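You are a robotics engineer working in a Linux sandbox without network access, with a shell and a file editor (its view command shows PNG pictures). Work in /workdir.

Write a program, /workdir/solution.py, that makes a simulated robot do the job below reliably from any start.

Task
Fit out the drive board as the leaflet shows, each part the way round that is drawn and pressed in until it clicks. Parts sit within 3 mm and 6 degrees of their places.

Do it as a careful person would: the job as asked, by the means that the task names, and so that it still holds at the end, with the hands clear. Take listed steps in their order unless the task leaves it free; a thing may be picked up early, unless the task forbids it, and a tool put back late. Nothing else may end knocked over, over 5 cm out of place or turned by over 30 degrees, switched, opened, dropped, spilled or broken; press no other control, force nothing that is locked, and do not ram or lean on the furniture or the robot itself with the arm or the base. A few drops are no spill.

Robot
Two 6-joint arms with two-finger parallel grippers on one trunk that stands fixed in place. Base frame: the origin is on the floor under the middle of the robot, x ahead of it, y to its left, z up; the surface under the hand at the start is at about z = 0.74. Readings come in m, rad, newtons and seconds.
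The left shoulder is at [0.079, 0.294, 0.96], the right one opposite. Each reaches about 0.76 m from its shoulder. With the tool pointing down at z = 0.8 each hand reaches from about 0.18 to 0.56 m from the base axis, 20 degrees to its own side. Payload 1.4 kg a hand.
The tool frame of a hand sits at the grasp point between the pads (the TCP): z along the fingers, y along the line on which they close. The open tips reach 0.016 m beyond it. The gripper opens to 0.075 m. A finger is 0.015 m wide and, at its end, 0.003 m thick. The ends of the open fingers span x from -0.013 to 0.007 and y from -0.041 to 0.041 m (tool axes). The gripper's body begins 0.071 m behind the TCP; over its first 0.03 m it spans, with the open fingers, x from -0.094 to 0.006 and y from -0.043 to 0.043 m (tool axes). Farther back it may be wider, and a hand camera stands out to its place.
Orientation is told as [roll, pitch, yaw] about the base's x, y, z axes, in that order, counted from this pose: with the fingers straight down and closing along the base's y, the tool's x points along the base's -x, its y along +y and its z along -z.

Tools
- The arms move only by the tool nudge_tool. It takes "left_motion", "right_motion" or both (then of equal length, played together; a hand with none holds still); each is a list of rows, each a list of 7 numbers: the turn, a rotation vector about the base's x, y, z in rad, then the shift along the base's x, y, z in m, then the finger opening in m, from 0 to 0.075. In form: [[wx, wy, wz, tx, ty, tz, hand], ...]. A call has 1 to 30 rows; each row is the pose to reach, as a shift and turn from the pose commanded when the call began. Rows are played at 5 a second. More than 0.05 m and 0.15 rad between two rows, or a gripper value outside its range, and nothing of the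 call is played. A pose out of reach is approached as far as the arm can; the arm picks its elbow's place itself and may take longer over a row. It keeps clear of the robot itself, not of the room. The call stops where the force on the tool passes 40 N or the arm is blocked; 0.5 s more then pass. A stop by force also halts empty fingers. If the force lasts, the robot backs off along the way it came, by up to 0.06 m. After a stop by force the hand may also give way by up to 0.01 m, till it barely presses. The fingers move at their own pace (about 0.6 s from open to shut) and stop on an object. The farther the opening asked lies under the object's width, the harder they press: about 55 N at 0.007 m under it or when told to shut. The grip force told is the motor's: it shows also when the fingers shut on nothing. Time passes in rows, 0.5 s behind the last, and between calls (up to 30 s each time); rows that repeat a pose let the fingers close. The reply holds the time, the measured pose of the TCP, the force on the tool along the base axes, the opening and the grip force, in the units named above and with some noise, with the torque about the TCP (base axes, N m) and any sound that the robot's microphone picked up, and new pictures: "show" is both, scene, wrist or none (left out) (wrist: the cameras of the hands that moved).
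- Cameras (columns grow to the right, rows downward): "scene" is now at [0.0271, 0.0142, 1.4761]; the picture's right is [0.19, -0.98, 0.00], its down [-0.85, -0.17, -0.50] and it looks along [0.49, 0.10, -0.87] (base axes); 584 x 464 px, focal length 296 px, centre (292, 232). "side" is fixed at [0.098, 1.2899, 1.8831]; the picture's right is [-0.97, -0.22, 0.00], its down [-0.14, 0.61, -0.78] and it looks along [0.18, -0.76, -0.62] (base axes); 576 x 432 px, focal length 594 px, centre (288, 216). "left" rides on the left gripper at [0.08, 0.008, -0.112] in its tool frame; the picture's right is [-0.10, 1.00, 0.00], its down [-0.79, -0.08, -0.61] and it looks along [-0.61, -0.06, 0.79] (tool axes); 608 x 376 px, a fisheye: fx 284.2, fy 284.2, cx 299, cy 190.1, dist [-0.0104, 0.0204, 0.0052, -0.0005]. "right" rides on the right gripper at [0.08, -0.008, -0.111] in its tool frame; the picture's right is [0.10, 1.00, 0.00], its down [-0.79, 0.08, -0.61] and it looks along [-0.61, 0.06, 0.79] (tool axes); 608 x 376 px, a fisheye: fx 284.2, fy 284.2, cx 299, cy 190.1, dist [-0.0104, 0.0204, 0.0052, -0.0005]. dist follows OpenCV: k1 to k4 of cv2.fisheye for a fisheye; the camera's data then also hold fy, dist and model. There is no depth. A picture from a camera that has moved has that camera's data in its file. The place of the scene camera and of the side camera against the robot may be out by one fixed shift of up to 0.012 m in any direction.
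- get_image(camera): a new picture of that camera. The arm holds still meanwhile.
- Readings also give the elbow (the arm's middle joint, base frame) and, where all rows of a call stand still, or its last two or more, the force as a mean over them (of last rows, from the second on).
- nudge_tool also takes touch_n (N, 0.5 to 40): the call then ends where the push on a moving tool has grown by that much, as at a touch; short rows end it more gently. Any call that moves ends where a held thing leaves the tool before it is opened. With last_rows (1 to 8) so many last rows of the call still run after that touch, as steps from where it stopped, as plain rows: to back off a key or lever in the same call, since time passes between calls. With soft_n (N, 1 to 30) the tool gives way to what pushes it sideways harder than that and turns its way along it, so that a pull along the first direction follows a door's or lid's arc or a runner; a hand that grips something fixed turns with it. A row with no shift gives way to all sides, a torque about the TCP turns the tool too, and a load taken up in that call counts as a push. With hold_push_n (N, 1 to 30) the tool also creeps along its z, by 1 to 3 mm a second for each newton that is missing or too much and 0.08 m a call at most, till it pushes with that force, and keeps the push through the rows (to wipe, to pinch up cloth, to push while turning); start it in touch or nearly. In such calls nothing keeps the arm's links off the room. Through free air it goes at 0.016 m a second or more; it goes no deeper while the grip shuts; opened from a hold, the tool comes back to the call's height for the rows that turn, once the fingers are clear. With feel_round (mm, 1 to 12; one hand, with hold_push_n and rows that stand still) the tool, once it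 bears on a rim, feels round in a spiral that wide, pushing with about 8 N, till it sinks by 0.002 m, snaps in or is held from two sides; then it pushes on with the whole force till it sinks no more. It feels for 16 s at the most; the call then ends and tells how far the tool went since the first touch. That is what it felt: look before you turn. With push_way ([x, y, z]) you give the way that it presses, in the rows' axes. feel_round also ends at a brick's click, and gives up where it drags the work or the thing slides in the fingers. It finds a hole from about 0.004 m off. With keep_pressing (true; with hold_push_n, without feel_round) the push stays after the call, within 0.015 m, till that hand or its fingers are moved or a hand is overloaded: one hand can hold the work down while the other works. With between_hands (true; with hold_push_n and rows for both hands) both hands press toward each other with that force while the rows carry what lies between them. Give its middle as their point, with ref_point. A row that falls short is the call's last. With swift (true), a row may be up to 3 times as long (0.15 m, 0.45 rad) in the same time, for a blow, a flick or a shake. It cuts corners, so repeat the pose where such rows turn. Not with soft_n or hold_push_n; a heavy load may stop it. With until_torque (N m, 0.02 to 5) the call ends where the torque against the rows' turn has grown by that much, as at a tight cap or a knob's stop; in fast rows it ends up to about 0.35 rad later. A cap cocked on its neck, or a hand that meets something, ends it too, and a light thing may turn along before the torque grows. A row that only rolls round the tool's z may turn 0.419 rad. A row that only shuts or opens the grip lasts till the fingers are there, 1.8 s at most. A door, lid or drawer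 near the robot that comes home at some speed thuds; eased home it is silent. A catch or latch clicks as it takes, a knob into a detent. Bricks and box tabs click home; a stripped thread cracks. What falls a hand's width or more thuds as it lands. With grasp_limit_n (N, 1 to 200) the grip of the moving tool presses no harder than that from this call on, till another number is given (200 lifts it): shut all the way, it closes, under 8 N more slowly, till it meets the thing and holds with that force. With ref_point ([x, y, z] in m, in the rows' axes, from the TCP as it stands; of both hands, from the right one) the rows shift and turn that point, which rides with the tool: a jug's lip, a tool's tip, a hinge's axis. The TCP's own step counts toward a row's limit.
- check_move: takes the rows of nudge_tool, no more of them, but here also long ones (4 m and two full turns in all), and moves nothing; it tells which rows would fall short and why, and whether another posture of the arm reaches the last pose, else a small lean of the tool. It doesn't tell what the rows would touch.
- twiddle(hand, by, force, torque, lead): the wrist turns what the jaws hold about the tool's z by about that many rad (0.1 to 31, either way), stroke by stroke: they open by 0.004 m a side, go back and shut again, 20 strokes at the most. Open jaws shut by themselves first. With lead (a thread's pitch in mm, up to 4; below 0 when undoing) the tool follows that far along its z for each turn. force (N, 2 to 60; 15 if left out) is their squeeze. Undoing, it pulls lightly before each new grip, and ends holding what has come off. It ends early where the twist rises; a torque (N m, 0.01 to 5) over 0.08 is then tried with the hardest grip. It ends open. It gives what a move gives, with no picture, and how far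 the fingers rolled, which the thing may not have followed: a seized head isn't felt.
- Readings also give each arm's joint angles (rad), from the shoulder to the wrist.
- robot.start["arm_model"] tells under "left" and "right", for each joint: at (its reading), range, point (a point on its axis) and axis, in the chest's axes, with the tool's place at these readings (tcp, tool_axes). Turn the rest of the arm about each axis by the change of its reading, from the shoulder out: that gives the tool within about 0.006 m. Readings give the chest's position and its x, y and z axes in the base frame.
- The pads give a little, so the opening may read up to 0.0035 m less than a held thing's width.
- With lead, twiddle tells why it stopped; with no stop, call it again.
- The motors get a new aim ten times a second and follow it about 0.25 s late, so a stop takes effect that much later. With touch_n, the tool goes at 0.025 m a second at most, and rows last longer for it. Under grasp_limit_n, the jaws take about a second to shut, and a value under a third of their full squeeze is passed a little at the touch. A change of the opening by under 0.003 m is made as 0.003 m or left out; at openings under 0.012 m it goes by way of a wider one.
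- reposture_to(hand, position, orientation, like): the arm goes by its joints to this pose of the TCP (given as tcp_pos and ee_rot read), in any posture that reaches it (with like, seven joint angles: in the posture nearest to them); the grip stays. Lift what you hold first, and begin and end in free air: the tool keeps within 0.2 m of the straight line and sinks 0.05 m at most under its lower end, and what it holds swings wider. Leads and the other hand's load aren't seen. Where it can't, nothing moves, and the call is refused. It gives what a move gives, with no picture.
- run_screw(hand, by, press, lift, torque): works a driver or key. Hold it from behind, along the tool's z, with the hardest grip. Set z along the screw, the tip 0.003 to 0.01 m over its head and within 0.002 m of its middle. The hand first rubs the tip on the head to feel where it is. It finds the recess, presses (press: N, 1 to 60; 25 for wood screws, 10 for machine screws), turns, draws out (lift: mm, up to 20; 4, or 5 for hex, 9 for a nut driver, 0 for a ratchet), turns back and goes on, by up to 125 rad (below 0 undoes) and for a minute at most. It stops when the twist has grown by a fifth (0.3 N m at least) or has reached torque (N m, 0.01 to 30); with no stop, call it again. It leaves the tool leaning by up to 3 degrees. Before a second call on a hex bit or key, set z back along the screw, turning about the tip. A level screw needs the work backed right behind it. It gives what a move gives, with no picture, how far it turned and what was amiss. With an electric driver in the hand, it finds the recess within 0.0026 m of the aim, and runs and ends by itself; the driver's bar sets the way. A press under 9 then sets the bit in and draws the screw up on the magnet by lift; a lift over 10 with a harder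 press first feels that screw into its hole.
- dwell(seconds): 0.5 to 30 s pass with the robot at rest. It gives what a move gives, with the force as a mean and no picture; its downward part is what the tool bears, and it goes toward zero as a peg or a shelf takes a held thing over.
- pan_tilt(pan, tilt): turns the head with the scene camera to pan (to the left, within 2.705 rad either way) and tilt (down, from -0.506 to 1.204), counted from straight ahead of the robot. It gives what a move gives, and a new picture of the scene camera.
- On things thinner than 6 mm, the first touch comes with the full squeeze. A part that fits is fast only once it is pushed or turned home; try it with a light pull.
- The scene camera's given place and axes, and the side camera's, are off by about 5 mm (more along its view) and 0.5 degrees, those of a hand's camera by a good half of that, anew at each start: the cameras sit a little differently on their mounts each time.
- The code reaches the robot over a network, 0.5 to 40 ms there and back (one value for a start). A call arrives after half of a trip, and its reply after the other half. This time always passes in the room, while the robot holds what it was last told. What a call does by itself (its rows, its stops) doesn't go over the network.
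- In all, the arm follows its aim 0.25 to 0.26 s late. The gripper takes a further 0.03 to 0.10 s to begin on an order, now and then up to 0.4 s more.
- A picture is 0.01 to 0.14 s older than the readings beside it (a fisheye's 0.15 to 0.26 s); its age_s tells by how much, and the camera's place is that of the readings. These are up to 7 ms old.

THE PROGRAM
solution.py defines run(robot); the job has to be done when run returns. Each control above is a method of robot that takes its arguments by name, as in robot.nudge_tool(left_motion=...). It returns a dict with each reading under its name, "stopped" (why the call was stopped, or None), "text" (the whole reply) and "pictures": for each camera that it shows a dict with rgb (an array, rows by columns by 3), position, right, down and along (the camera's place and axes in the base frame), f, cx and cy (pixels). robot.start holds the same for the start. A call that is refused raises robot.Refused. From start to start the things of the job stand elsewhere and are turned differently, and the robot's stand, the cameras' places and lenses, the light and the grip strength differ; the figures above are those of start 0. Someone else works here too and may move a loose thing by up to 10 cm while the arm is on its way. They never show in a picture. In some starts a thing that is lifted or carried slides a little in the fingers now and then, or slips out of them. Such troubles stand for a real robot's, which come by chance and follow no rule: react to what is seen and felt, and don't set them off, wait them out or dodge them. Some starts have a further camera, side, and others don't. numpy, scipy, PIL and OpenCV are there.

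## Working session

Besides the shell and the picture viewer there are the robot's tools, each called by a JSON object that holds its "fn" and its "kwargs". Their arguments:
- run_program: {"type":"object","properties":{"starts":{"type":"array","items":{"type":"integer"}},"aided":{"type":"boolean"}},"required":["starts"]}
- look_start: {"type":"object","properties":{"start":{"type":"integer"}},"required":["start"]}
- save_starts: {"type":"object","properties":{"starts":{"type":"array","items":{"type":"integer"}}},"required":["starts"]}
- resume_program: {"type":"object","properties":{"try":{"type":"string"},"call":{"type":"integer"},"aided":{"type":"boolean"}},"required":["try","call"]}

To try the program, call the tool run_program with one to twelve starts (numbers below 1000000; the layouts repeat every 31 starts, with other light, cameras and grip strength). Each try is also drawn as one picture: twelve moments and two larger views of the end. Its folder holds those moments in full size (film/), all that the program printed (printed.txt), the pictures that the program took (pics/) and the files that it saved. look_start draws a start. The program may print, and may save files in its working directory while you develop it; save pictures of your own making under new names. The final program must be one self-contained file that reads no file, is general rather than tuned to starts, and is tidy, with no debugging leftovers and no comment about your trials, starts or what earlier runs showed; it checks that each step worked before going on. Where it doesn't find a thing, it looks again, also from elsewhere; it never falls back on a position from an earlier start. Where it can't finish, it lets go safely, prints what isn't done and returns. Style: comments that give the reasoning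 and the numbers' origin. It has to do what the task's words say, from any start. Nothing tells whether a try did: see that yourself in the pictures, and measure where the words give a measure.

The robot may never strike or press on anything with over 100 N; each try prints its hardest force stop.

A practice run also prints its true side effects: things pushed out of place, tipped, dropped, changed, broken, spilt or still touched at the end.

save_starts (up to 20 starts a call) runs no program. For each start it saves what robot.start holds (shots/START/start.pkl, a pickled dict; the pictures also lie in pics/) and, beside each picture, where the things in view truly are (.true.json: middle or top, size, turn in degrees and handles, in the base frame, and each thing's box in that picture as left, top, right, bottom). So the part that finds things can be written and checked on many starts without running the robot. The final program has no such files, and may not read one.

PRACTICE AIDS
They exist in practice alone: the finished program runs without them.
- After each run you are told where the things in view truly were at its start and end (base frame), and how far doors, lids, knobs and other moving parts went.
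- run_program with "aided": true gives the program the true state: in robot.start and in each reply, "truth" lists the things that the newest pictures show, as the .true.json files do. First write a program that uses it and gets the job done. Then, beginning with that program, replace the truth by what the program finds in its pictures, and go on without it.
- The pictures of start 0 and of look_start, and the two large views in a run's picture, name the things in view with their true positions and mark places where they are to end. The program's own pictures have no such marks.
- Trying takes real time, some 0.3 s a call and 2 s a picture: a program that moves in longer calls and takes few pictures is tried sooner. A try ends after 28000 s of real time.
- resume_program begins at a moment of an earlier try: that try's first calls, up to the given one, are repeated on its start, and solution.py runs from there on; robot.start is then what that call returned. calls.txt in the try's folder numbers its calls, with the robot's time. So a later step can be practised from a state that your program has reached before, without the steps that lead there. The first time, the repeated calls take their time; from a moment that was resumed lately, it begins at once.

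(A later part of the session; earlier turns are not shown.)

View /workdir/runs/029_start227/film.png

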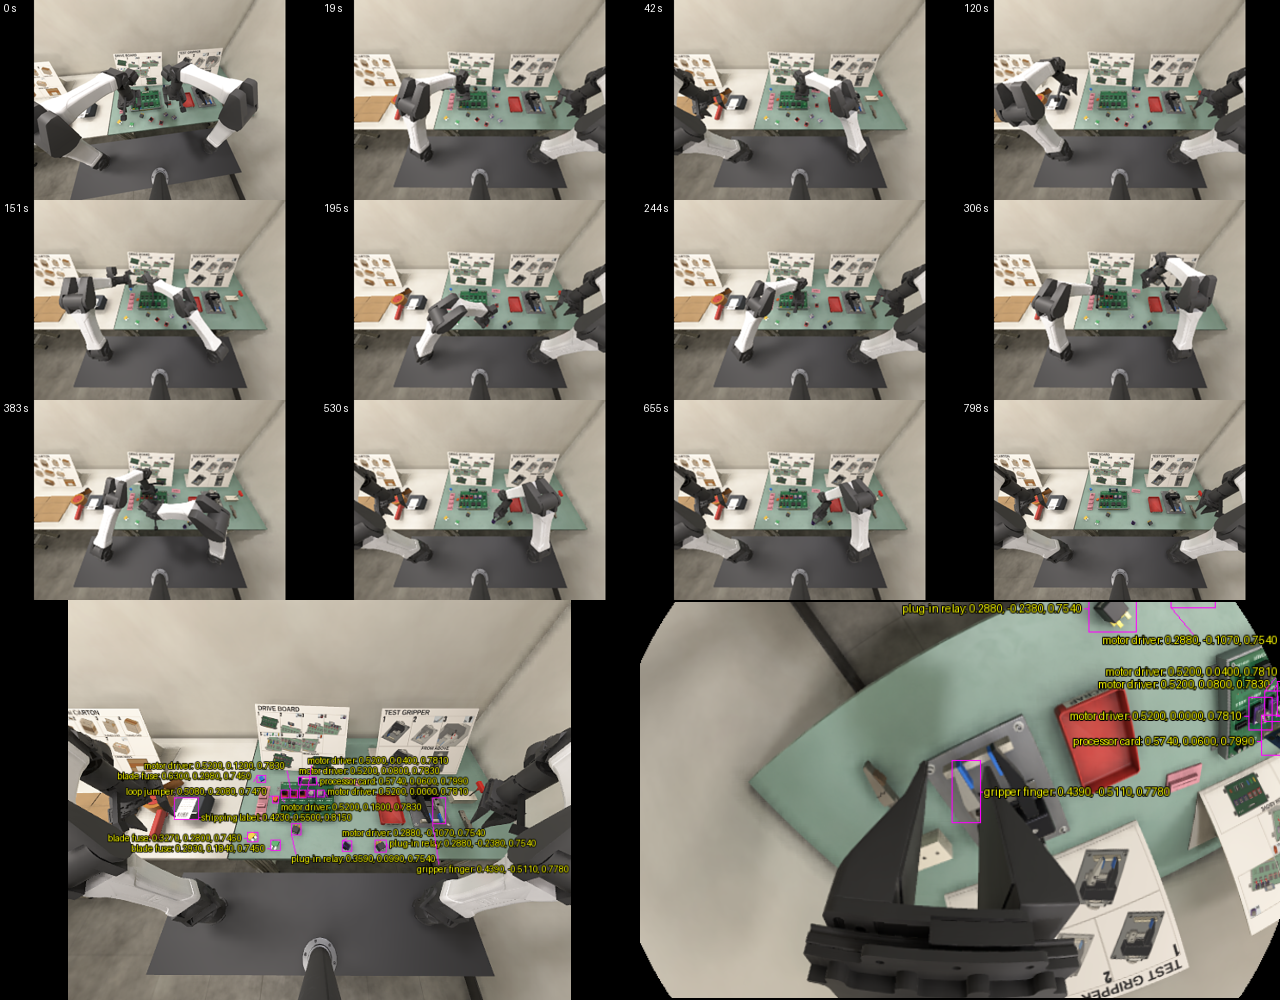

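```bash
cd /workdir; sed -n 1,215p src/i_job.py; cat src/g_bench.py | sed -n 1,337p
```

```text
# ---------------------------------------------------------------- the job

# Where parts may be set down: between the board and the bench's front edge, in the board's frame.
STAGE = np.array([(-0.215, -0.3, 0), (0, -0.3, 0), (0, 0.27, 0), (-0.215, 0.27, 0)])
# Looks of the left hand, mirrored for the right one: the point in the board's frame, then the arguments of from_side.
FIRST_LOOKS = [((-0.16, 0.22), 20, 25, 0.3), ((0.07, 0.17), -15, 25, 0.3), ((-0.13, 0.03), 0, 25, 0.3),
               ((-0.02, 0.06), -85, 35, 0.27)]
FURTHER_LOOKS = [((0.13, 0.05), -70, 30, 0.24), ((0.1, 0.24), 0, 20, 0.24), ((-0.17, 0.08), -60, 20, 0.24),
                 ((-0.08, 0.27), -30, 20, 0.24), ((0, 0.05), 0, 10, 0.24), ((-0.1, 0.2), -110, 30, 0.24)]
# Attempts at a socket: the steps of force (N), a shift across the slot, and rocking turns. Push fits take 6 to 30 N, but
# a part that won't go mostly sits on the rim, as the pictures may be a millimetre out, or it is in but tilted.
ROCKS = 3 * DEG * np.array([EX, -EX, EY, -EY])
ATTEMPTS = [((15, 21, 25), 0, ()), ((15, 21, 25), 0.9 * MM, ROCKS), ((15, 21, 26, 30), -0.9 * MM, ROCKS)]
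MOST_STROKES = 24


class Job:
    def __init__(self, robot):
        self.robot, self.bench = robot, Bench()
        self.arms = [Arm(robot, name) for name in SIDES]
        self.arms[0].other, self.arms[1].other = self.arms[::-1]
        self.dislikes = {}  # for each kind, what its holds cost extra after they failed, by arm and hold
        self.tried = None  # the kind, arm and hold that are being tried
        self.strokes = []
        # A fit in a picture that shows too little of a thing ends in a ValueError.
        self.troubles = Trouble, robot.Refused, ValueError

    @property
    def holder(self):
        return next((arm for arm in self.arms if arm.load), None)

    @property
    def unsure(self):
        """The kinds of the things that aren't where they were last seen."""
        return [t.kind for t in self.bench.things if not t.sure]

    # ------------------------------------------------------------ looking

    def park(self, arm):
        if gap(arm.T, parking(arm.side))[0] > 0.04:
            travel(arm, parking(arm.side), self.bench.relief())

    def face(self, arm, point, wish):
        """Turn a hand's camera on a patch of the bench."""
        patch = point + 0.025 * np.array([(x, y, 0.2) for x in (-1, 0, 1) for y in (-1, 0, 1)])
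        relief = self.bench.relief()
        travel(arm, viewpoint(arm, patch, wish, relief, self.bench.scene(), [arm.other.T]), relief, WIDEST)

    def on_bench(self, arm, x, y):
        return carry(self.bench.board, (x, arm.side * y, -BOARD_HEIGHT))

    def find_board(self):
        """Seek the board with the head's camera: straight ahead, then to either side."""
        for arm in self.arms:
            self.park(arm)
        for pan in (0.0, 0.3, -0.3):
            overview = View(self.robot.pan_tilt(pan=pan, tilt=1.0)["pictures"]["scene"])
            if self.bench.find_board(overview):
                self.bench.find_leaflets(overview)
                return True
        raise Trouble("the board is not in sight")

    def survey(self, arm):
        """Take a hand's first pictures of the bench. From the board in them, the arm learns its errors."""
        bench, views = self.bench, []
        for place, heading, slope, distance in FIRST_LOOKS:
            self.face(arm, self.on_bench(arm, *place), from_side(arm.side * heading, slope, distance))
            views.append(arm.picture())
            bench.balance(views[-1])
        self.park(arm)
        arm.fit_mount(views)
        for k in (2, 3, 1, 0):  # those that show most of the board come first
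            arm.local = np.zeros(6)
            arm.place(views[k])
            bench.balance(views[k])
            if not arm.errors.sights:
                bench.aim_at_board(views[k])
            bench.locate_camera(arm, views[k], reaches=(10, 6, 3, 2))
            gain = bench.balance(views[k])
            arm.gain = gain if arm.gain is None else arm.gain
        arm.local = np.zeros(6)
        if not arm.errors.sights:
            raise Trouble(f"the {arm.name} hand's camera doesn't make out the board")
        bench.views += views
        return True

    def look(self, arm, at_load=False):
        """A picture from a hand. The board in it tells where the hand truly is. Held parts count as hiding it."""
        for _ in range(2):  # once more if the board doesn't fit, for the arm may still have been swaying
            view = arm.picture()
            bare = view.hand + [(shape, inverse(view.T) @ T) for shape, T in whole_hand(arm.other.T, arm.other.opening)]
            view.hand = bare + [(a.load.kind.shape, inverse(view.T) @ a.load_pose) for a in self.arms if a.load]
            self.bench.balance(view)
            if self.bench.locate_camera(arm, view, reaches=(8, 4, 2)):
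                break
        view.hand = bare if at_load else view.hand
        return view

    def seek(self, kinds):
        """Look round the places of things that have moved, then all over the bench, till those kinds are complete."""
        bench, arms, looks = self.bench, [arm for arm in self.arms if not arm.load], []
        for thing in [t for t in bench.things if not t.sure]:
            arm = min(arms, key=lambda a: np.linalg.norm(shoulder(a.side) - thing.middle))
            looks += [(arm, np.r_[thing.middle[:2], BENCH], arm.side * heading, 20, 0.26) for heading in (0, -70)]
        first = len(looks)
        for group in (FURTHER_LOOKS[:1], FURTHER_LOOKS[1:]):
            looks += [(arm, self.on_bench(arm, *place), arm.side * heading, *more)
                      for arm in arms for place, heading, *more in group]
        for count, (arm, point, *side) in enumerate(looks, 1):
            self.park(arm.other)
            self.face(arm, point, from_side(*side))
            bench.views.append(self.look(arm))
            if count >= first:
                bench.review()
                if not any(map(bench.lacks, kinds)):
                    return
        bench.views = []
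        raise Trouble("not in sight: " + ", ".join(kind.name for kind in kinds if bench.lacks(kind)))

    def refit(self, arm, thing):
        """Fit a thing that is at rest in a new picture. Without the board in view, it gives the hand's height."""
        view, others = self.look(arm), self.bench.scene(thing)
        prior = stiffness((0.6, 0.6, 5), (4, 4, 0.8 if view.placed else 3))
        fit = fit_part([view], thing.kind, thing.T, prior, others, (8, 4, 2))
        score = agreement([view], thing.kind, fit.T, others)
        self.bench.views = [view]
        if Edges(view, thing.kind.shape, thing.T, others, 2).sharp.sum() < 10:
            return score  # it is hidden from here, so the picture tells nothing about it
        if score < PRESENT:
            thing.sure = False
            raise Trouble(f"the {thing.kind.name} isn't where it was")
        rise = 0 if view.placed else (carry(fit.T, thing.kind.middle) - thing.middle)[2]
        arm.local[5] -= rise
        thing.T = fit.T
        thing.check_way_round([view], others)
        thing.T = shifted(thing.T, -rise * EZ)
        return score

    def find_load(self, arm, refine=False):
        """Measure how a part sits in the jaws, and tell by what angle that differs from what was thought.

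        That takes both hands' cameras: the holding hand's own one judges depth too poorly. Just over a socket the
        neighbours hide so much that a wrong pose may fit as well, so there the hold is only refined.
        """
        views = [self.look(arm, at_load=True), self.look(arm.other, at_load=True)]
        kind, others, tool, hold = arm.load.kind, self.bench.scene(), arm.T, arm.hold
        # Between the pads it slides and turns about the line on which they close, and it rocks a little.
        prior = stiffness((2, 3, 1.5), (2.5, 0.6, 2.5), tool) * (6 if refine else 1)
        slipped = [] if refine else sorted(tool @ SLIPS @ inverse(hold), key=lambda T: -agreement(views, kind, T, others))
        fits = [fit_part(views, kind, T, prior, others, (6, 3, 2)).T for T in [arm.load_pose] + slipped[:4]]
        # A slip has to fit clearly better.
        scores = [agreement(views, kind, T, others) - 0.03 * (k > 0) for k, T in enumerate(fits)]
        if max(scores) > PRESENT:
            arm.load.T = fits[np.argmax(scores)]
            is_turned = arm.load.check_way_round(views, others)
            arm.hold = inverse(arm.load.T) @ tool
            if is_turned:
                raise Trouble(f"the {kind.name} is another way round than it seemed")
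        return gap(hold, arm.hold)[1]

    # ------------------------------------------------------------ handling

    def take(self, thing, pick, aside):
        """Come down on a part with two looks on the way, grasp it and lift it."""
        arm, hold, relief = pick.arm, pick.hold, self.bench.relief(thing)
        plays = [p for p in (0.014, 0.01) if relief.room(carry(thing.T @ hold, hand_points(pick.span + p)[0]), 3) > MM]
        self.tried = thing.kind, arm, pick.number
        self.park(arm.other)
        travel(arm, shifted(thing.T @ hold, HOVER * EZ), self.bench.relief(), pick.span + max(plays, default=0.007))
        for height, step in ((0.012, 0.015), (0, 0.008)):
            planned = thing.T
            self.refit(arm, thing)
            distance, angle = gap(planned @ hold, thing.T @ hold)
            if distance > 0.008 or angle > 10 * DEG:
                raise Trouble(f"the {thing.kind.name} lies otherwise than it seemed")
            arm.go(shifted(thing.T @ hold, height * EZ), step, within=0.01 if height else 0.001)
        self.grasp(arm, thing, thing.T, pick.number, pick.span)
        self.bench.take(thing)
        if aside or pick.span != holds_of(thing.kind).width[pick.number]:
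            arm.meant = None
        lift(arm, 0.036)
        arm.popped = None  # if a part came out of a socket just now, it is the one in the hand

    def grasp(self, arm, thing, T, number, span):
        """Shut the jaws on a part at pose T. They centre it and mostly turn it square; the pads give by up to 3.5 mm."""
        holds, opened = holds_of(thing.kind), arm.jaws
        hold, width = holds.T[number], holds.width[number]
        arm.wait(3, jaws=0)
        # Jaws that close along the pins may pass over them, and then hold the body alone.
        body = thing.kind.grips[0][0].points @ hold[:3, 1]
        if abs(hold[2, 1]) > 0.9 and arm.opening < np.ptp(body) + 1.5 * MM:
            hold, width = shifted(hold, hold[:3, 1] * (body.mean() - hold[:3, 3] @ hold[:3, 1])), round(np.ptp(body), 4)
        if not width - 4 * MM < arm.opening < span + 1.5 * MM:
            arm.wait(3, jaws=max(opened, arm.opening + 0.006))
            thing.sure, self.bench.views = False, []
            raise Trouble(f"the {arm.name} hand didn't get the {thing.kind.name} as meant")
        H, square = inverse(T) @ arm.T, arm.opening < width + 1.5 * MM
        if square:
            H = turned(H, np.cross(H[:3, 1], hold[:3, 1]), thing.kind.middle)
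        arm.load, arm.width, arm.meant = thing, width if square else round(arm.opening + MM, 3), number
        arm.hold = shifted(H, H[:3, 1] * ((hold - H)[:3, 3] @ H[:3, 1]))

    def let_go(self, arm, T, seat=None):
        """Open, lift the hand and look whether the part has stayed at pose T."""
        thing, arm.load = arm.load, None
        thing.T, thing.seat = T, seat
        self.bench.things.append(thing)
        arm.release(0.008)
        lift(arm, HOVER)
        self.refit(arm, thing)

    def set_down(self, arm, T):
        self.park(arm.other)
        travel(arm, shifted(T, 0.02 * EZ) @ arm.hold, self.bench.relief())
        self.look(arm)
# ---------------------------------------------------------------- what is where

# The robot's own mounting slab and the feet of its arms, in the base frame.
ROBOT = Shape([box((-70, 175), 930, (740, 880), "grey", edges=False)]
              + [box((0, 125), about(y, 120), (880, 1050), "grey", edges=False) for y in (-300, 300)])
# The work area about the board, in its frame. Beside it stand the tools of other jobs, up to 0.1 m tall.
AREA = np.array([(-0.26, -0.44), (0.25, 0.4)])
NEIGHBOURS = Shape([box((-140, 400), ys, (-28, 72), "grey", edges=False) for ys in ((-800, -455), (425, 800))])
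MAT = Shape([box((-240, 150), (-440, 280), (-29, -28), "mat", edges=False)])
NEXT_TABLE = Shape([box((-255, 400), (303, 800), (-29, -28), "white", edges=False)])
LEAFLET_SLOPE = np.tan(60 * DEG)
# What there is to find, the big things first, since they explain much of the pictures.
WANTED = {TRAY: 1, HOLDER: 1, STAND: 1, CARD: 1, RED: 3, PURPLE: 3, BLUE: 1, GREEN: 1, YELLOW: 1, JUMPER: 1, RELAY: 2}
# Agreement with the pictures from which a thing is still there, is believed when new, and is sought no further.
PRESENT, CONVINCING, CERTAIN = 0.13, 0.3, 0.62
# Turns that leave a part's outline nearly as it is. Only a driver's stripe and a relay's label and blades tell them apart.
LOOKALIKES = {RED: HALF_TURN, PURPLE: HALF_TURN, RELAY: QUARTER_TURN}
ANY_WAY = Rotation.random(700, random_state=1).as_matrix()  # no way of lying is much over 20 degrees from one of these


class Thing:
    def __init__(self, kind, T):
        self.kind, self.T, self.seat = kind, T, None
        self.sure = True  # False once a picture has shown that it isn't here any more
        self.facing = 0  # the evidence so far that it is this way round

    @property
    def middle(self):
        return carry(self.T, self.kind.middle)

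    def check_way_round(self, views, others):
        """Weigh the colours for this pose against those for its lookalike. Tells if that has turned it round."""
        if self.kind not in LOOKALIKES:
            return False
        shape, other = self.kind.shape, self.T @ LOOKALIKES[self.kind]
        for view in views:
            patch = Patch(view, self.middle, self.kind.radius, MM, others, size=40)
            self.facing += patch.preference(shape, self.T, other)
            self.facing += 0.25 * (patch.best(shape, self.T)[1] - patch.best(shape, other)[1])
        if self.facing >= 0:
            return False
        self.T, self.facing = other, -self.facing
        return True


def settled(kind, T):
    """The nearest pose in which a part lies still on the bench."""
    rest = max(kind.rests, key=lambda pair: pair[0][2, :3] @ T[2, :3])[0]
    R = Rotation.align_vectors([EZ], [T[:3, :3] @ rest[2, :3]])[0].as_matrix() @ T[:3, :3]
    return pose(R, np.r_[(carry(T, kind.middle) - R @ kind.middle)[:2], BENCH + rest[2, 3]])


def bench_grid(xs, ys):
    return np.stack(np.broadcast_arrays(xs[:, None], ys[None], BENCH), -1)


class Bench:
    """The robot's knowledge of the work place. All poses are in one frame, which is tied to the board once found."""

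    def __init__(self):
        self.board, self.things, self.ground = None, [], Relief([(ROBOT, np.eye(4))])
        self.views = []  # the pictures that were taken since a thing was last moved
< truncated lines 278-323 >
...np.arange(-0.6, 0.268, step)
        colours = view.sample(view.project(bench_grid(xs, ys)))
        lightness, redness, _ = np.moveaxis(tone(colours) - tone(PALETTE[MAT_FACE]), -1, 0)
        _, labels, stats, _ = cv2.connectedComponentsWithStats(np.uint8((redness > 0.08) & (lightness > -0.1)))
        sheets = (labels > 0) & (stats[labels, cv2.CC_STAT_AREA] * step ** 2 > 0.008)
        feet = median_filter(np.where(sheets.any(0), xs[sheets.argmax(0)], xs[-1]), 23, mode="nearest") - 6 * MM
        x, y = (corner + np.arange(size) * MM for corner, size in zip(Relief.CORNER, Relief.SIZE))
        ramps = np.clip((x[:, None] - np.interp(y, ys, feet, right=xs[-1])) * LEAFLET_SLOPE, 0, 0.3)
        self.ground = Relief([(ROBOT, np.eye(4)), (NEIGHBOURS, self.board)], np.float32(BENCH + ramps))

    def balance(self, view):
        """Scale the picture's colours so that the mat, and the board where it fills the view, look as usual."""
        height, width = view.raw.shape[:2]
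        uv = np.stack(np.meshgrid(np.arange(5, width, 9), np.arange(5, height, 9)), -1).reshape(-1, 2)
        uv = uv[view.shows(uv, 25)]
        faces = faces_of(cast(view.with_hand(self.scene() + [(MAT, self.board)]), view.T[:3, 3], view.rays(uv)))
        colours = view.raw[uv[:, 1], uv[:, 0]]
        on_mat, on_board, on_fingers = faces == MAT_FACE, faces == PCB_FACE, faces // 2 == MATERIALS.index("finger")
        if on_mat.sum() > 40:
            gain = PALETTE[MAT_FACE] / usual_colour(colours[on_mat])
            if blows_out(gain):
                # The mat then only gives a limit. The dark fingers give the colour cast well, and the level to about 15 %.
                rough = view.gain if view.reliable_gain else FINGER_GREY / usual_colour(colours[on_fingers])
                gain = rough * min(1, (gain / rough).min())
        elif on_board.sum() > 40:
            gain = view.gain * PALETTE[PCB_FACE, 1] / np.median(colours[on_board, 1] * view.gain[1])
        else:
            gain = view.gain
        if view.reliable_gain:
            # From picture to picture only the exposure changes, and by less than a third.
            gain = view.gain * np.clip(np.mean(gain / view.gain), 0.75, 1.33)
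        view.rgb = view.raw * np.float32(gain)
        view.palette = Palette(255 * gain) if blows_out(gain) else USUAL_PALETTE
        return gain

    def aim_at_board(self, view):
        """Turn a camera whose direction is some degrees off till the board is where the picture shows it."""
        for reach in (0.07, 0.015):
            patch = Patch(view, self.board[:3, 3], 0.17, reach, size=50)
            sight = unit(self.board[:3, 3] - view.T[:3, 3])
            rolls = [turn(sight * a * reach / 0.07 * DEG) for a in range(-8, 9, 2)]
            found = [(patch.best(BOARD, pose(R @ self.board[:3, :3], self.board[:3, 3])), R) for R in rolls]
            (_, _, pixel), roll = max(found, key=lambda pair: pair[0][1])
            view.T = pose(roll.T @ turn(np.cross(view.rays(pixel)[0], sight)) @ view.T[:3, :3], view.T[:3, 3])

    def locate_camera(self, arm, view, reaches):
        """Fit the board in a hand's picture. That gives the camera's true pose, which the arm learns from.

        Tells False only if much of the board should be in the picture, and yet it doesn't fit.
        """
        tool = view.T @ inverse(arm.mount)
        lever = np.eye(6)
        lever[3:, :3] = np.cross(self.board[:3, 3] - tool[:3, 3], np.eye(3))
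        doubt, things = 4 * arm.errors.doubt(view.reading), self.scene()[2:]
        fit = fit_edges([view], BOARD, self.board, np.linalg.inv(lever @ doubt @ lever.T), things, reaches)
        if fit.share < 0.3 and fit.count > 100:
            # Now and then the hand is a centimetre off, and the fit has caught on the wrong edges.
            doubt += np.linalg.inv(stiffness(1, 4))
            wide = fit_edges([view], BOARD, self.board, np.linalg.inv(lever @ doubt @ lever.T), things, (20, 10, 5, 2))
            fit = wide if wide.share > fit.share + 0.08 else fit
        view.placed = fit.share > 0.2 and fit.share * fit.count > 40
        if view.placed:
            view.T = self.board @ inverse(fit.T) @ view.T
            covariance = np.linalg.inv(lever.T @ fit.information @ lever + stiffness(30, 100))
            arm.errors.learn(view.reading, view.T @ inverse(arm.mount), covariance)
            arm.local = twist_between(arm.errors.true(view.reading), view.T @ inverse(arm.mount))
        return view.placed or fit.count < 200

    def spots(self, view, kind):
        """Points on the bench or the board where a picture shows a kind's colour unexplained, with their strength."""
        height, width = view.raw.shape[:2]
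        uv = np.stack(np.meshgrid(np.arange(0, width, 2), np.arange(0, height, 2)), -1)
        rays, tones = view.rays(uv), tone(view.rgb[::2, ::2])
        hits = cast(view.with_hand(self.scene()), view.T[:3, 3], rays)
        depth = np.minimum(hits[0], (BENCH - view.T[2, 3]) / np.minimum(rays[:, 2], -1e-3))
        points = view.T[:3, 3] + rays * (depth + 0.008 / np.minimum(rays[:, 2], -0.3))[:, None]
        on_board = carry(inverse(self.board), points)[:, :2]
        usable = ((on_board > AREA[0]) & (on_board < AREA[1])).all(1) & (hits[1] < len(self.scene()))
        usable = view.shows(uv) & (usable & (self.ground.room(points[:, None], 1) > 0)).reshape(uv.shape[:2])
        face = 2 * MATERIALS.index(kind.colour)
        own = np.maximum(view.palette.likeness(tones, face), view.palette.likeness(tones, face + 1))
        other = view.palette.ordinariness(tones, faces_of(hits).reshape(uv.shape[:2]))
        blur = 0.007 * view.f[0] / 2 / max(1.2 * (view.T[2, 3] - BENCH), 0.15)
        strength = cv2.GaussianBlur(np.float32(usable * own / (own + 3 * other + 0.2)), (0, 0), blur)
        peaks = (strength == cv2.dilate(strength, np.ones((7, 7)))) & (strength > 0.08) & usable
        return [(strength.flat[k], points[k]) for k in np.flatnonzero(peaks)]

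    def best_views(self, kind, point):
        """Up to three near pictures in which little hides a point."""
        radius, worth = 0.6 * min(kind.radius, 0.04), []
        ring = point + radius * np.array([(0, 0, 0.3), (1, 0, 0), (-1, 0, 0), (0, 1, 0), (0, -1, 0)])
        for view in self.views:
            to = ring - view.T[:3, 3]
            depth = cast(view.with_hand(self.scene()), view.T[:3, 3], unit(to))[0]
            seen = view.shows(view.project(ring), 5) & (depth > np.linalg.norm(to, axis=1) - radius)
            worth.append(seen.mean() ** 3 / np.linalg.norm(to[0]))
        return [self.views[k] for k in np.argsort(worth)[::-1][:3] if worth[k] > 0.3 * max(worth)]

    def slots(self, kind):
        """Poses in which a part may stand upright in something."""
        if kind is CARD:
            in_stand = [t.T @ way @ IN_STAND for t in self.things if t.kind is STAND for way in (np.eye(4), HALF_TURN)]
            return in_stand + [self.board @ SEATS[0].T]
        return [self.board @ seat.T for seat in SEATS if seat.kind is kind]

    def is_slotted(self, kind, T):
        return T[2, 2] > 0.97 and any(gap(T, slot)[0] < 0.014 for slot in self.slots(kind))

    def best_fit(self, kind, views, guesses, prior):
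        """Fit each guess and choose the best. Outside a slot, a pose that cuts into something counts less."""
        others, relief, found = self.scene(), self.relief(), []
        core = kind.middle + 0.88 * (outline_of(kind) - kind.middle)
        for T in guesses:
            T = fit_part(views, kind, T, prior, others, (6, 3)).T
            sunk = 0 if self.is_slotted(kind, T) else max(-relief.room(carry(T, core), 0) - MM, 0)
            found.append((agreement(views, kind, T, others) - min(sunk / 0.015, 0.4), T))
        return max(found, key=lambda pair: pair[0])

    def examine(self, kind, point, views):
        """How well the pictures agree with a thing lying near a point, or standing in a slot there, and its pose."""
        guesses = [T for T in self.slots(kind) if np.linalg.norm((T[:3, 3] - point)[:2]) < kind.radius]
        for view in views[:2]:
            found = []
            for rest, _ in kind.distinct_rests:
                middle, reach = carry(rest, kind.middle), max(0.02, 0.9 * kind.radius)
                patch = Patch(view, np.r_[point[:2], BENCH + middle[2]], kind.radius, reach, self.scene())
                # Steps of heading that move the thing's ends by about 6 mm.
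                for heading in np.linspace(0, 2 * np.pi, 4 * int(kind.radius / 0.004), endpoint=False):
                    T = pose(turn(EZ * heading), np.r_[point[:2], BENCH]) @ shifted(rest, -middle * [1, 1, 0])
                    found.append(patch.slide(kind.shape, T)[1:])
            guesses += [T for _, T in sorted(found, key=lambda guess: -guess[0])[:4]]
        return self.best_fit(kind, views, guesses, stiffness((0.5, 0.5, 8), (4, 4, 0.7)))

    def examine_freely(self, kind, point, views, lying):
        """The same for a part that leans on something or has fallen on the board. Two pictures give its height."""
        patches = [Patch(view, point, kind.radius, 0.02, self.scene(), size=14) for view in views[:2]]
        guesses = []
        for R in ANY_WAY:
            T = pose(R, point - R @ kind.middle)
            normal, pull, total = 0.02 * np.eye(3), 0.02 * point, 0
            for patch in patches:
                _, score, pixel = patch.best(kind.shape, T)
                ray = patch.view.rays(pixel)[0]
                across = np.eye(3) - np.outer(ray, ray)
                normal, pull, total = normal + across, pull + across @ patch.view.T[:3, 3], total + score
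            T = shifted(T, np.linalg.solve(normal, pull) - point)
            guesses.append((total, shifted(T, EZ * max(BENCH - carry(T, kind.shape.corners)[:, 2].min(), 0))))
        guesses = [T for _, T in sorted(guesses, key=lambda guess: -guess[0])[:10]] + [lying, shifted(lying, 3 * MM * EZ)]
        prior = stiffness(8, 3)
        return self.best_fit(kind, views, [fit_part(views, kind, T, prior, self.scene(), (6,)).T for T in guesses], prior)

    def search(self, kind, hints):
        """The poses at which the pictures show things of a kind that are not known yet, the clearest first."""
        count, found, tried = self.lacks(kind), [], []
        known = [t.middle for t in self.things if t.kind.colour == kind.colour]
        spots = sorted(((*spot, view) for view in self.views for spot in self.spots(view, kind)), key=lambda spot: -spot[0])

        def is_new(point, others, apart=0.8 * kind.radius):
            return all(np.linalg.norm((point - other)[:2]) > apart for other in others)

        def distinct():
            found.sort(key=lambda match: -match[0])
            middles = [carry(match[1], kind.middle) for match in found]
            return [match for k, match in enumerate(found) if is_new(middles[k], known + middles[:k])]

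        for strength, point, source in [(1, hint, view) for hint in hints for view in self.views[-1:]] + spots:
            certain = [carry(T, kind.middle) for score, T, *_ in distinct() if score > CERTAIN]
            if len(tried) < count + 4 and is_new(point, known + certain) and is_new(point, tried, 0.018):
                tried.append(point)
                if views := self.best_views(kind, point + 0.005 * EZ):
                    found.append((*self.examine(kind, point, views), point, views))
                    # If it was moved between the pictures, they disagree. One of them will do if it is very clear.
                    is_fresh = source is self.views[-1] and source.shows(source.project(point))
                    if strength > 0.3 and found[-1][0] < CONVINCING and views != [source] and is_fresh:
                        score, T = self.examine(kind, point, [source])
                        found += [(score, T, point, [source])] * int(score > CERTAIN)
        relief = self.relief()
        for score, T, point, views in sorted(found, key=lambda match: -match[0])[:count + 2] if kind.grips else ():
            # A part that touches something may lean on it. That is tried unless there are enough clearer matches.
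            clearer = [s > (CONVINCING if self.is_slotted(kind, P) else max(CERTAIN, score)) for s, P, *_ in distinct()]
            if sum(clearer) < count and relief.room(carry(T, outline_of(kind)) * [1, 1, 0] + EZ * (BENCH + MM), 3) < 0:
                # More freedom lets a wrong pose fit better too, so a part is only taken to lean if that is clearly better.
                score, T = self.examine_freely(kind, carry(T, kind.middle) if score > CONVINCING else point, views, T)
                found.append((score - 0.06, T, point, views))
        return [(score, T, views) for score, T, _, views in distinct()]

    def review(self):
        """Find again what has moved, and find what is lacking."""
        doubted = [t for t in self.things if not t.sure]
        if any(t.kind is CARD and not t.seat and t.T[2, 2] > 0.95 for t in doubted):
            doubted += [t for t in self.things if t.kind is STAND]
        self.things = [t for t in self.things if t not in doubted]
        for kind in filter(self.lacks, WANTED):
            before = [t for t in doubted if t.kind is kind]
            hints = [t.middle for t in before] + [t.middle for t in self.things if (kind, t.kind) == (CARD, STAND)]
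            for score, T, views in self.search(kind, hints)[:self.lacks(kind)]:
                if score > CONVINCING:
                    thing = Thing(kind, T)
                    thing.seat = next((t.seat for t in before if np.linalg.norm(t.middle - thing.middle) < 3 * MM), None)
                    thing.check_way_round(views, self.scene())
                    self.things.append(thing)


@functools.cache
def outline_of(kind):
    return surface_points(kind.shape.solids, 5)


def fit_part(views, kind, T, prior, others, reaches):
    """fit_edges with the prior taken about the part's middle and not about its origin."""
    lever = np.eye(6)
    lever[3:, :3] = np.cross(T[:3, :3] @ kind.middle, np.eye(3))
    return fit_edges(views, kind.shape, T, lever.T @ prior @ lever, others, reaches)


def agreement(views, kind, T, others):
    """How well a pose explains the pictures, by its colours and by its edges."""
    colours, edges = [], []
    for view in views:
        colours.append(Patch(view, carry(T, kind.middle), kind.radius, MM, others).best(kind.shape, T)[0])
        found = Edges(view, kind.shape, T, others, 2)
        edges.append(found.match(T, 1.0)[1][found.sharp])
    return 0.2 * np.mean(colours) + np.hstack(edges).sum() / max(len(np.hstack(edges)), 20)


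# Slips of a part in the jaws, in the tool's frame: turns about the pads' middle, and shifts, mostly out of the jaws.
SLIPS = np.array([shifted(turned(np.eye(4), EY * a * DEG, 8 * MM * EZ), np.array([x, 0, z]) * MM)
                  for a in range(-30, 31, 10) for x in (-5, 0, 5) for z in (-4, 0, 4, 8)])
```

```bash
cd /workdir; sed -n 440,530p src/i_job.py; python3 -c "
from PIL import Image
fs=['462','464','467','469','471','476']
ims=[Image.open(f'runs/029_start227/pics/{f}_right.png') for f in fs]
W,H=ims[0].size
o=Image.new('RGB',(W*2,H*3))
for i,m in enumerate(ims): o.paste(m,((i%2)*W,(i//2)*H))
o.save('v/f227.png')"
```

```text
    def nudge_with_card(self):
        """Where no finger gets down behind the board, the card does: held for its slot, it stands out by 0.04 m."""
        bench, arm = self.bench, self.holder
        if self.unsure:
            self.seek(self.unsure)
            return False
        stuck = [t for t in self.awkward_parts() if self.plan(t).pick(t.T, True).cost == np.inf]
        cards = [t for t in bench.loose() if t.kind is CARD]
        if stuck and cards and not arm:
            self.fetch(cards, False)
            return False
        for thing in stuck if arm else ():
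            stroke = plan_stroke([Pusher(arm, arm.load)], thing, bench.relief(thing), self.strokes)
            if stroke.cost < np.inf:
                self.slide(thing, stroke)
                return False
        return True

    def fill(self, seat):
        if self.tidy():
            return False
        if self.bench.is_filled(seat):
            return True
        things = [t for t in self.bench.loose() if t.kind is seat.kind]
        if things:
            # One that stands loose in a socket has to go first, since it bars that socket.
            self.fetch([t for t in things if self.bench.is_slotted(t.kind, t.T)] or things, False)
        else:
            self.seek([seat.kind])
        return False

    def dislike(self, kind, arm, number):
        """Add to the cost of an arm's holds that lie within 20 degrees of one that failed."""
        self.dislikes[kind][self.arms.index(arm)] += 0.7 * are_alike(holds_of(kind).T, holds_of(kind).T[number], 20)

    def recover(self):
        """After a trouble: part arms that hinder each other, note what has fallen, and distrust the hold that was tried."""
        if "other arm" in self.arms[0].reply["text"]:
            for arm in 2 * self.arms:
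                step_aside(arm, self.bench.relief())
        for arm in self.arms:
            if arm.load:
                arm.wait(2)
            if arm.has_lost_load:
                thing, arm.load = arm.load, None
                thing.T, thing.sure = settled(thing.kind, arm.load_pose), False
                self.bench.things.append(thing)
                self.bench.views, self.tried = [], None
        if self.tried:
            self.dislike(*self.tried)

    def persist(self, task, patience):
        """Make a task's moves till it says that it is done, through so many troubles. Tells whether it is."""
        for _ in range(60):
            try:
                self.tried = None
                if task():
                    return True
            except self.troubles as trouble:
                print("Trying again:", trouble)
                self.recover()
                patience -= 1
                if patience == 0:
                    break
        return False

    def withdraw(self):
        """Set down whatever is still held and take both hands away."""
        if self.holder:
            self.holder.meant = None
            self.carry_on(self.holder)
            return False
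        self.arms.reverse()
        for arm in self.arms:
            self.park(arm)
        return True

    def work(self):
        for task in [self.find_board] + [functools.partial(self.survey, arm) for arm in self.arms]:
            if not self.persist(task, 3):
                return
        self.bench.review()
        self.persist(self.complete_survey, 1)
        if not self.persist(self.gather, 4):
            self.persist(self.nudge_with_card, 4)
            self.persist(self.gather, 4)
        # Each round takes in one more step, and so puts back any earlier part that has come out before it goes on.
        for count in range(1, len(STEPS) + 2):
            if not all([self.persist(functools.partial(self.fill, seat), 10) for step in STEPS[:count] for seat in step]):
                break
```

View /workdir/v/f227.png

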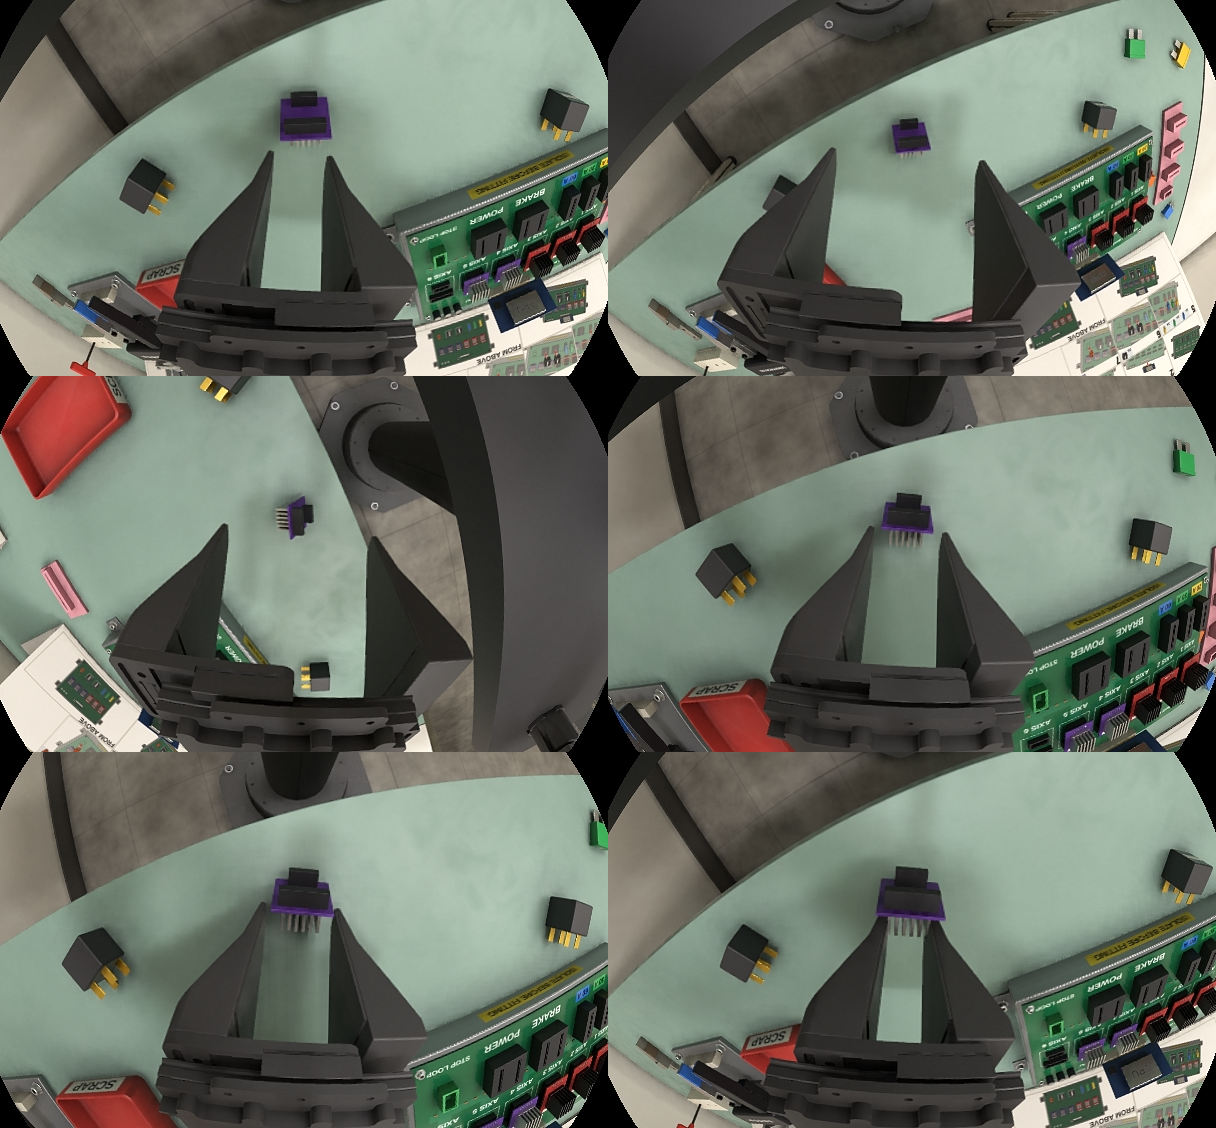

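```bash
cd /workdir; sed -n 212,440p src/i_job.py; cat src/j_run.py
```

```text
    def set_down(self, arm, T):
        self.park(arm.other)
        travel(arm, shifted(T, 0.02 * EZ) @ arm.hold, self.bench.relief())
        self.look(arm)
        arm.go(T @ arm.hold, step=0.008, within=0.001)
        if arm.load_pose[2, 3] > T[2, 3] + MM:
            arm.back_off(2 * MM * EZ)  # it has touched down early, and the arm would spring down as the jaws open
        self.let_go(arm, settled(arm.load.kind, arm.load_pose))

    def hand_over(self, giver, number, meeting):
        """The other hand comes up along its fingers, guided by its own camera, and shuts before this one opens."""
        taker, thing, relief = giver.other, giver.load, self.bench.relief()
        hold, width = holds_of(thing.kind).T[number], holds_of(thing.kind).width[number]
        self.tried = thing.kind, taker, number
        self.park(taker)
        travel(giver, meeting @ giver.hold, relief)
        travel(taker, giver.load_pose @ hold @ STANDOFF, relief, width + PASSING_PLAY)
        self.find_load(giver)
        holds = holds_of(thing.kind)
        cramped = taker.ease(np.array([giver.load_pose @ hold, giver.load_pose @ hold @ STANDOFF])).min() < 0.07
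        if cramped or holds.passing_costs(giver.hold, giver.width, -MM)[holds.takers == number] == np.inf:
            raise Trouble(f"the {thing.kind.name} has slid in the {giver.name} hand")
        try:
            for back, within in ((0.028, 0.01), (0, 0.001), (0, 0.001)):
                view = self.look(taker, at_load=True)
                prior = stiffness(1.2, 2 if view.placed else 4)
                seen = fit_part([view], thing.kind, giver.load_pose, prior, self.bench.scene(), (10, 6, 3, 2)).T
                target = seen @ hold @ pose(p=-back * EZ)
                if gap(taker.T, target)[0] > 1.2 * MM:
                    taker.go(target, step=0.012, within=within)
            if gap(taker.T, target)[0] > 4 * MM:
                raise Trouble(f"the {taker.name} hand doesn't get to the {thing.kind.name}")
            self.grasp(taker, thing, seen, number, width)
            giver.load, thing.sure = None, True
            giver.wait(3, jaws=giver.width + PASSING_PLAY)
        finally:
            empty = taker if giver.load else giver
            empty.back_off(-0.07 * empty.T[:3, 2])
        self.park(giver)

    def post_watcher(self, arm, T):
        """Set the idle hand where its camera sees the held part at pose T across the other camera's line of sight."""
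        tool, points = T @ arm.hold, carry(T, surface_points(arm.load.kind.shape.solids, 9))
        sight = unit((tool @ arm.mount)[:3, 3] - points.mean(0))

        def wish(offsets):
            ways = unit(offsets)
            return np.linalg.norm(offsets, axis=1) / 0.08 + 4 * (ways @ sight) ** 2 + 3 * np.abs(ways[:, 2] - 0.55)

        relief, scene = self.bench.relief(), self.bench.scene() + whole_hand(tool, arm.opening)
        # The robot keeps its arms apart by their commands, and the command of a press lies well beyond the part.
        rivals = [tool, shifted(tool, HOVER * EZ), arm.bearing(shifted(tool, -0.01 * EZ), inverse(arm.hold)[:3, 3], 25)]
        try:
            travel(arm.other, viewpoint(arm.other, points, wish, relief, scene, rivals), relief, WIDEST)
        except Trouble:
            return False
        return True

    def line_up(self, arm, goal, watched):
        """Bring the held part to a pose from above, in steps, with a look after each."""
        if watched and self.find_load(arm) > 8 * DEG:
            # The hand would have to lean otherwise than planned, and might then meet the socket or a neighbour.
            raise Trouble(f"the {arm.load.kind.name} has turned in the {arm.name} hand")
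        for count, height in enumerate((0.006, 0, 0, 0)):
            arm.go(arm.eased(shifted(goal, height * EZ), arm.hold) @ arm.hold, step=0.01, within=0.003 if height else 0.0006)
            if watched and count < 2:
                self.find_load(arm, refine=True)
            else:
                self.look(arm)
            miss = twist_between(arm.load_pose, arm.eased(goal, arm.hold))
            if not height and np.linalg.norm(miss[3:5]) < 0.7 * MM and np.linalg.norm(miss[:3]) < 1.5 * DEG:
                break

    def plug(self, arm, seat, goal):
        """Line the part up over its socket, press it in till it clicks, and check that it stays there."""
        kind, mouth = arm.load.kind, shifted(goal, EZ * seat.depth)
        above = shifted(mouth, 0.025 * EZ)
        self.tried = kind, arm, arm.meant
        self.park(arm.other)
        travel(arm, above @ arm.hold, self.bench.relief())
        watched = self.post_watcher(arm, mouth)
        for forces, shift, rocks in ATTEMPTS:
            across = shift * (EX if kind is CARD else EY)
            self.line_up(arm, shifted(mouth, 2.5 * MM * EZ + across), watched)
            arm.clicked = arm.hindered = False
            arm.play(between(arm.aim, shifted(arm.aim, EZ * (goal[2, 3] + 5 * MM - arm.load_pose[2, 3])), 0.004))
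            arm.press(arm.eased(shifted(goal, across), arm.hold) @ arm.hold, inverse(arm.hold)[:3, 3], forces, rocks)
            if arm.clicked:
                return self.let_go(arm, goal, seat)
            arm.back_off(EZ * (seat.depth + 0.008), 0.008)
            if arm.hindered:
                self.park(arm.other)
                watched = False
            arm.go(arm.eased(above, arm.hold) @ arm.hold, step=0.01)
        self.dislike(kind, arm, arm.meant)
        raise Trouble(f"the {kind.name} didn't click in")

    def slide(self, thing, stroke):
        """Come down with a pusher on or behind a part, and move the part along the bench."""
        arm, tip, hold = stroke.pusher.arm, pose(p=stroke.pusher.lowest(stroke.axes[None])[0]), stroke.pusher.arm.hold
        self.strokes.append(stroke)
        self.park(arm.other)
        travel(arm, stroke.pusher.at(stroke.axes[None], stroke.way[0] + 0.03 * EZ)[0], self.bench.relief(), 0)
        if arm.load and self.post_watcher(arm, arm.load_pose):
            self.find_load(arm)
            tip = inverse(arm.hold) @ hold @ tip
            self.park(arm.other)
        self.refit(arm, thing)
        tips = [pose(stroke.axes, point + (thing.middle - stroke.origin) * [1, 1, 0]) for point in stroke.way]
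        tools = [drawn_in(arm, arm.eased(T, inverse(tip)) @ inverse(tip), 8 * MM, 1.3 * LEAST_BEND) for T in tips]
        if any(T is None for T in tools):
            raise Trouble(f"the {arm.name} arm can't reach so far")
        arm.go(shifted(tools[0], 5 * MM * EZ), step=0.008, within=0.001)
        aims = [arm.bearing(arm.reading_for(T), tip[:3, 3], stroke.force) for T in tools]
        thing.T, thing.sure, self.bench.views = shifted(thing.T, stroke.shift), False, []
        arm.play(between(arm.aim, aims[0], 0.004) + aims[:1])
        if not arm.reply["stopped"]:
            arm.play(aims[1:] + aims[-1:])
        arm.back_off(0.03 * EZ - 4 * MM * outward(arm.side, arm.T[:3, 3])[:, 0], 0.008)

    # ------------------------------------------------------------ deciding

    def plan(self, thing, relief=None):
        """The plan for a part and the first free seat of its kind."""
        bench, kind = self.bench, thing.kind
        seat = next(seat for seat in SEATS if seat.kind is kind and not bench.is_filled(seat))
        relief = relief or bench.relief(thing)
        dislike = self.dislikes.setdefault(kind, np.zeros((2, len(holds_of(kind).T))))
        return Plan(self.arms, seat, bench.board, relief, relief.free_spots(carry(bench.board, STAGE), 4), dislike)

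    def carry_on(self, arm):
        """Plug the held part in, pass it to the other hand or set it down, whichever is the cheapest way on."""
        plan, cost, goal, takers = self.plan(arm.load), np.inf, None, []
        if arm.meant is not None:
            cost, goal = plan.seat_pose(arm)
            takers = plan.takers(arm) if cost > PASSING + 0.5 else []
        stage_cost, stage = plan.stage_pose(arm) if min([cost] + [c for c, _ in takers]) > REGRASP + 2 else (np.inf, None)
        for taker_cost, number in takers:
            if taker_cost < min(cost, stage_cost):
                meeting = meeting_pose(arm, plan.holds.T[number], plan.relief)
                if meeting is not None:
                    return self.hand_over(arm, number, meeting)
        if min(cost, stage_cost) == np.inf:
            raise Trouble(f"there is no place for the {arm.load.kind.name}")
        if cost <= stage_cost:
            return self.plug(arm, plan.seat, goal)
        return self.set_down(arm, stage)

    def fetch(self, things, aside):
        """Take the handiest of some parts. If none can be taken, make room or slide one nearer."""
        pick, thing = min(((self.plan(t).pick(t.T, aside), t) for t in things), key=lambda pair: pair[0].cost)
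        if pick.cost < np.inf:
            self.take(thing, pick, aside)
            return
        hard = [(t, aside) for t in things] + [(t, True) for t in self.neighbours(thing)]
        if not any(self.get_at(*pair) for pair in hard):
            thing.sure = False  # it may have been moved since, or have been seen wrongly
            raise Trouble(f"the {thing.kind.name} is out of reach")

    def neighbours(self, thing):
        others = [t for t in self.bench.loose() if t is not thing and t.kind is not CARD]
        apart = {t: np.linalg.norm(t.middle - thing.middle) for t in others}
        return sorted((t for t in others if apart[t] < 0.16), key=apart.get)

    def get_at(self, thing, aside):
        """Make one move toward a part that can't be grasped: clear a neighbour away, or slide it. Tells if there is one."""
        bench = self.bench
        movable = {t: pick for t in self.neighbours(thing) if (pick := self.plan(t).pick(t.T, True)).cost < np.inf}
        if thing.kind is not CARD and self.plan(thing).pick(thing.T, aside).cost < np.inf:
            return False
        hindering = [t for t in movable if self.plan(thing, bench.relief(thing, t)).pick(thing.T, aside).cost < np.inf]
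        stroke = Stroke(np.inf)
        if not hindering and thing.kind is not CARD and len(self.strokes) < MOST_STROKES:
            pushers = [Pusher(arm) for arm in self.arms]
            stroke = plan_stroke(pushers, thing, bench.relief(thing), self.strokes)
            if movable and stroke.cost > 15:
                cleared = plan_stroke(pushers, thing, bench.relief(thing, *movable), self.strokes)
                hindering = list(movable) if cleared.cost < stroke.cost - 5 else []
        if hindering:
            self.take(hindering[0], movable[hindering[0]], True)
        elif stroke.cost < np.inf:
            self.slide(thing, stroke)
        return bool(hindering) or stroke.cost < np.inf

    def will_be_awkward(self, thing):
        """Whether a part near or behind the board is much harder to take once the earlier steps are done."""
        bench, place = self.bench, [seat.kind for seat in SEATS].index(thing.kind)
        x, y, _ = carry(inverse(bench.board), thing.middle)
        if place == 0 or x < (0 if abs(y) > 0.18 else -0.12):
            return False
        gone = [t for t in bench.loose() if t.kind in [seat.kind for seat in SEATS[:place]]]
        later = bench.relief(thing, *gone, seated=SEATS[:place])
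        cost = self.plan(thing, later).pick(thing.T, False).cost
        return cost == np.inf or cost > self.plan(thing).pick(thing.T, False).cost + REGRASP

    def awkward_parts(self):
        """The outermost first, as the way out from behind the board leads sideways."""
        things = filter(self.will_be_awkward, self.bench.loose())
        return sorted(things, key=lambda t: -abs(t.middle[1] - self.bench.board[1, 3]))

    def tidy(self):
        """The move that is due before any new part is taken. Tells whether there was one."""
        for arm in self.arms:
            if arm.popped is not None:
                self.bench.unseat(arm.popped)
                arm.popped = None
        if self.holder:
            self.carry_on(self.holder)
        elif self.unsure:
            self.seek(self.unsure)
        else:
            return False
        return True

    def complete_survey(self):
        missing = [kind for kind in WANTED if kind.grips and self.bench.lacks(kind)]
        if missing:
            self.seek(missing)
        return True

    def gather(self):
        """Bring forward what the card and the drivers would shut off behind the board."""
        if self.tidy():
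            return False
        awkward = self.awkward_parts()
        if awkward:
            self.fetch(awkward, True)
        return not awkward



def run(robot):
    job = Job(robot)
    try:
        job.work()
    except job.troubles as trouble:
        print("Giving up:", trouble)
    job.persist(job.withdraw, 4)
    undone = [f"{seat.kind.name} ({seat.name})" for seat in SEATS if not job.bench.is_filled(seat)]
    print("Not done: " + ", ".join(undone) if undone else "All parts are in and have clicked.")
```

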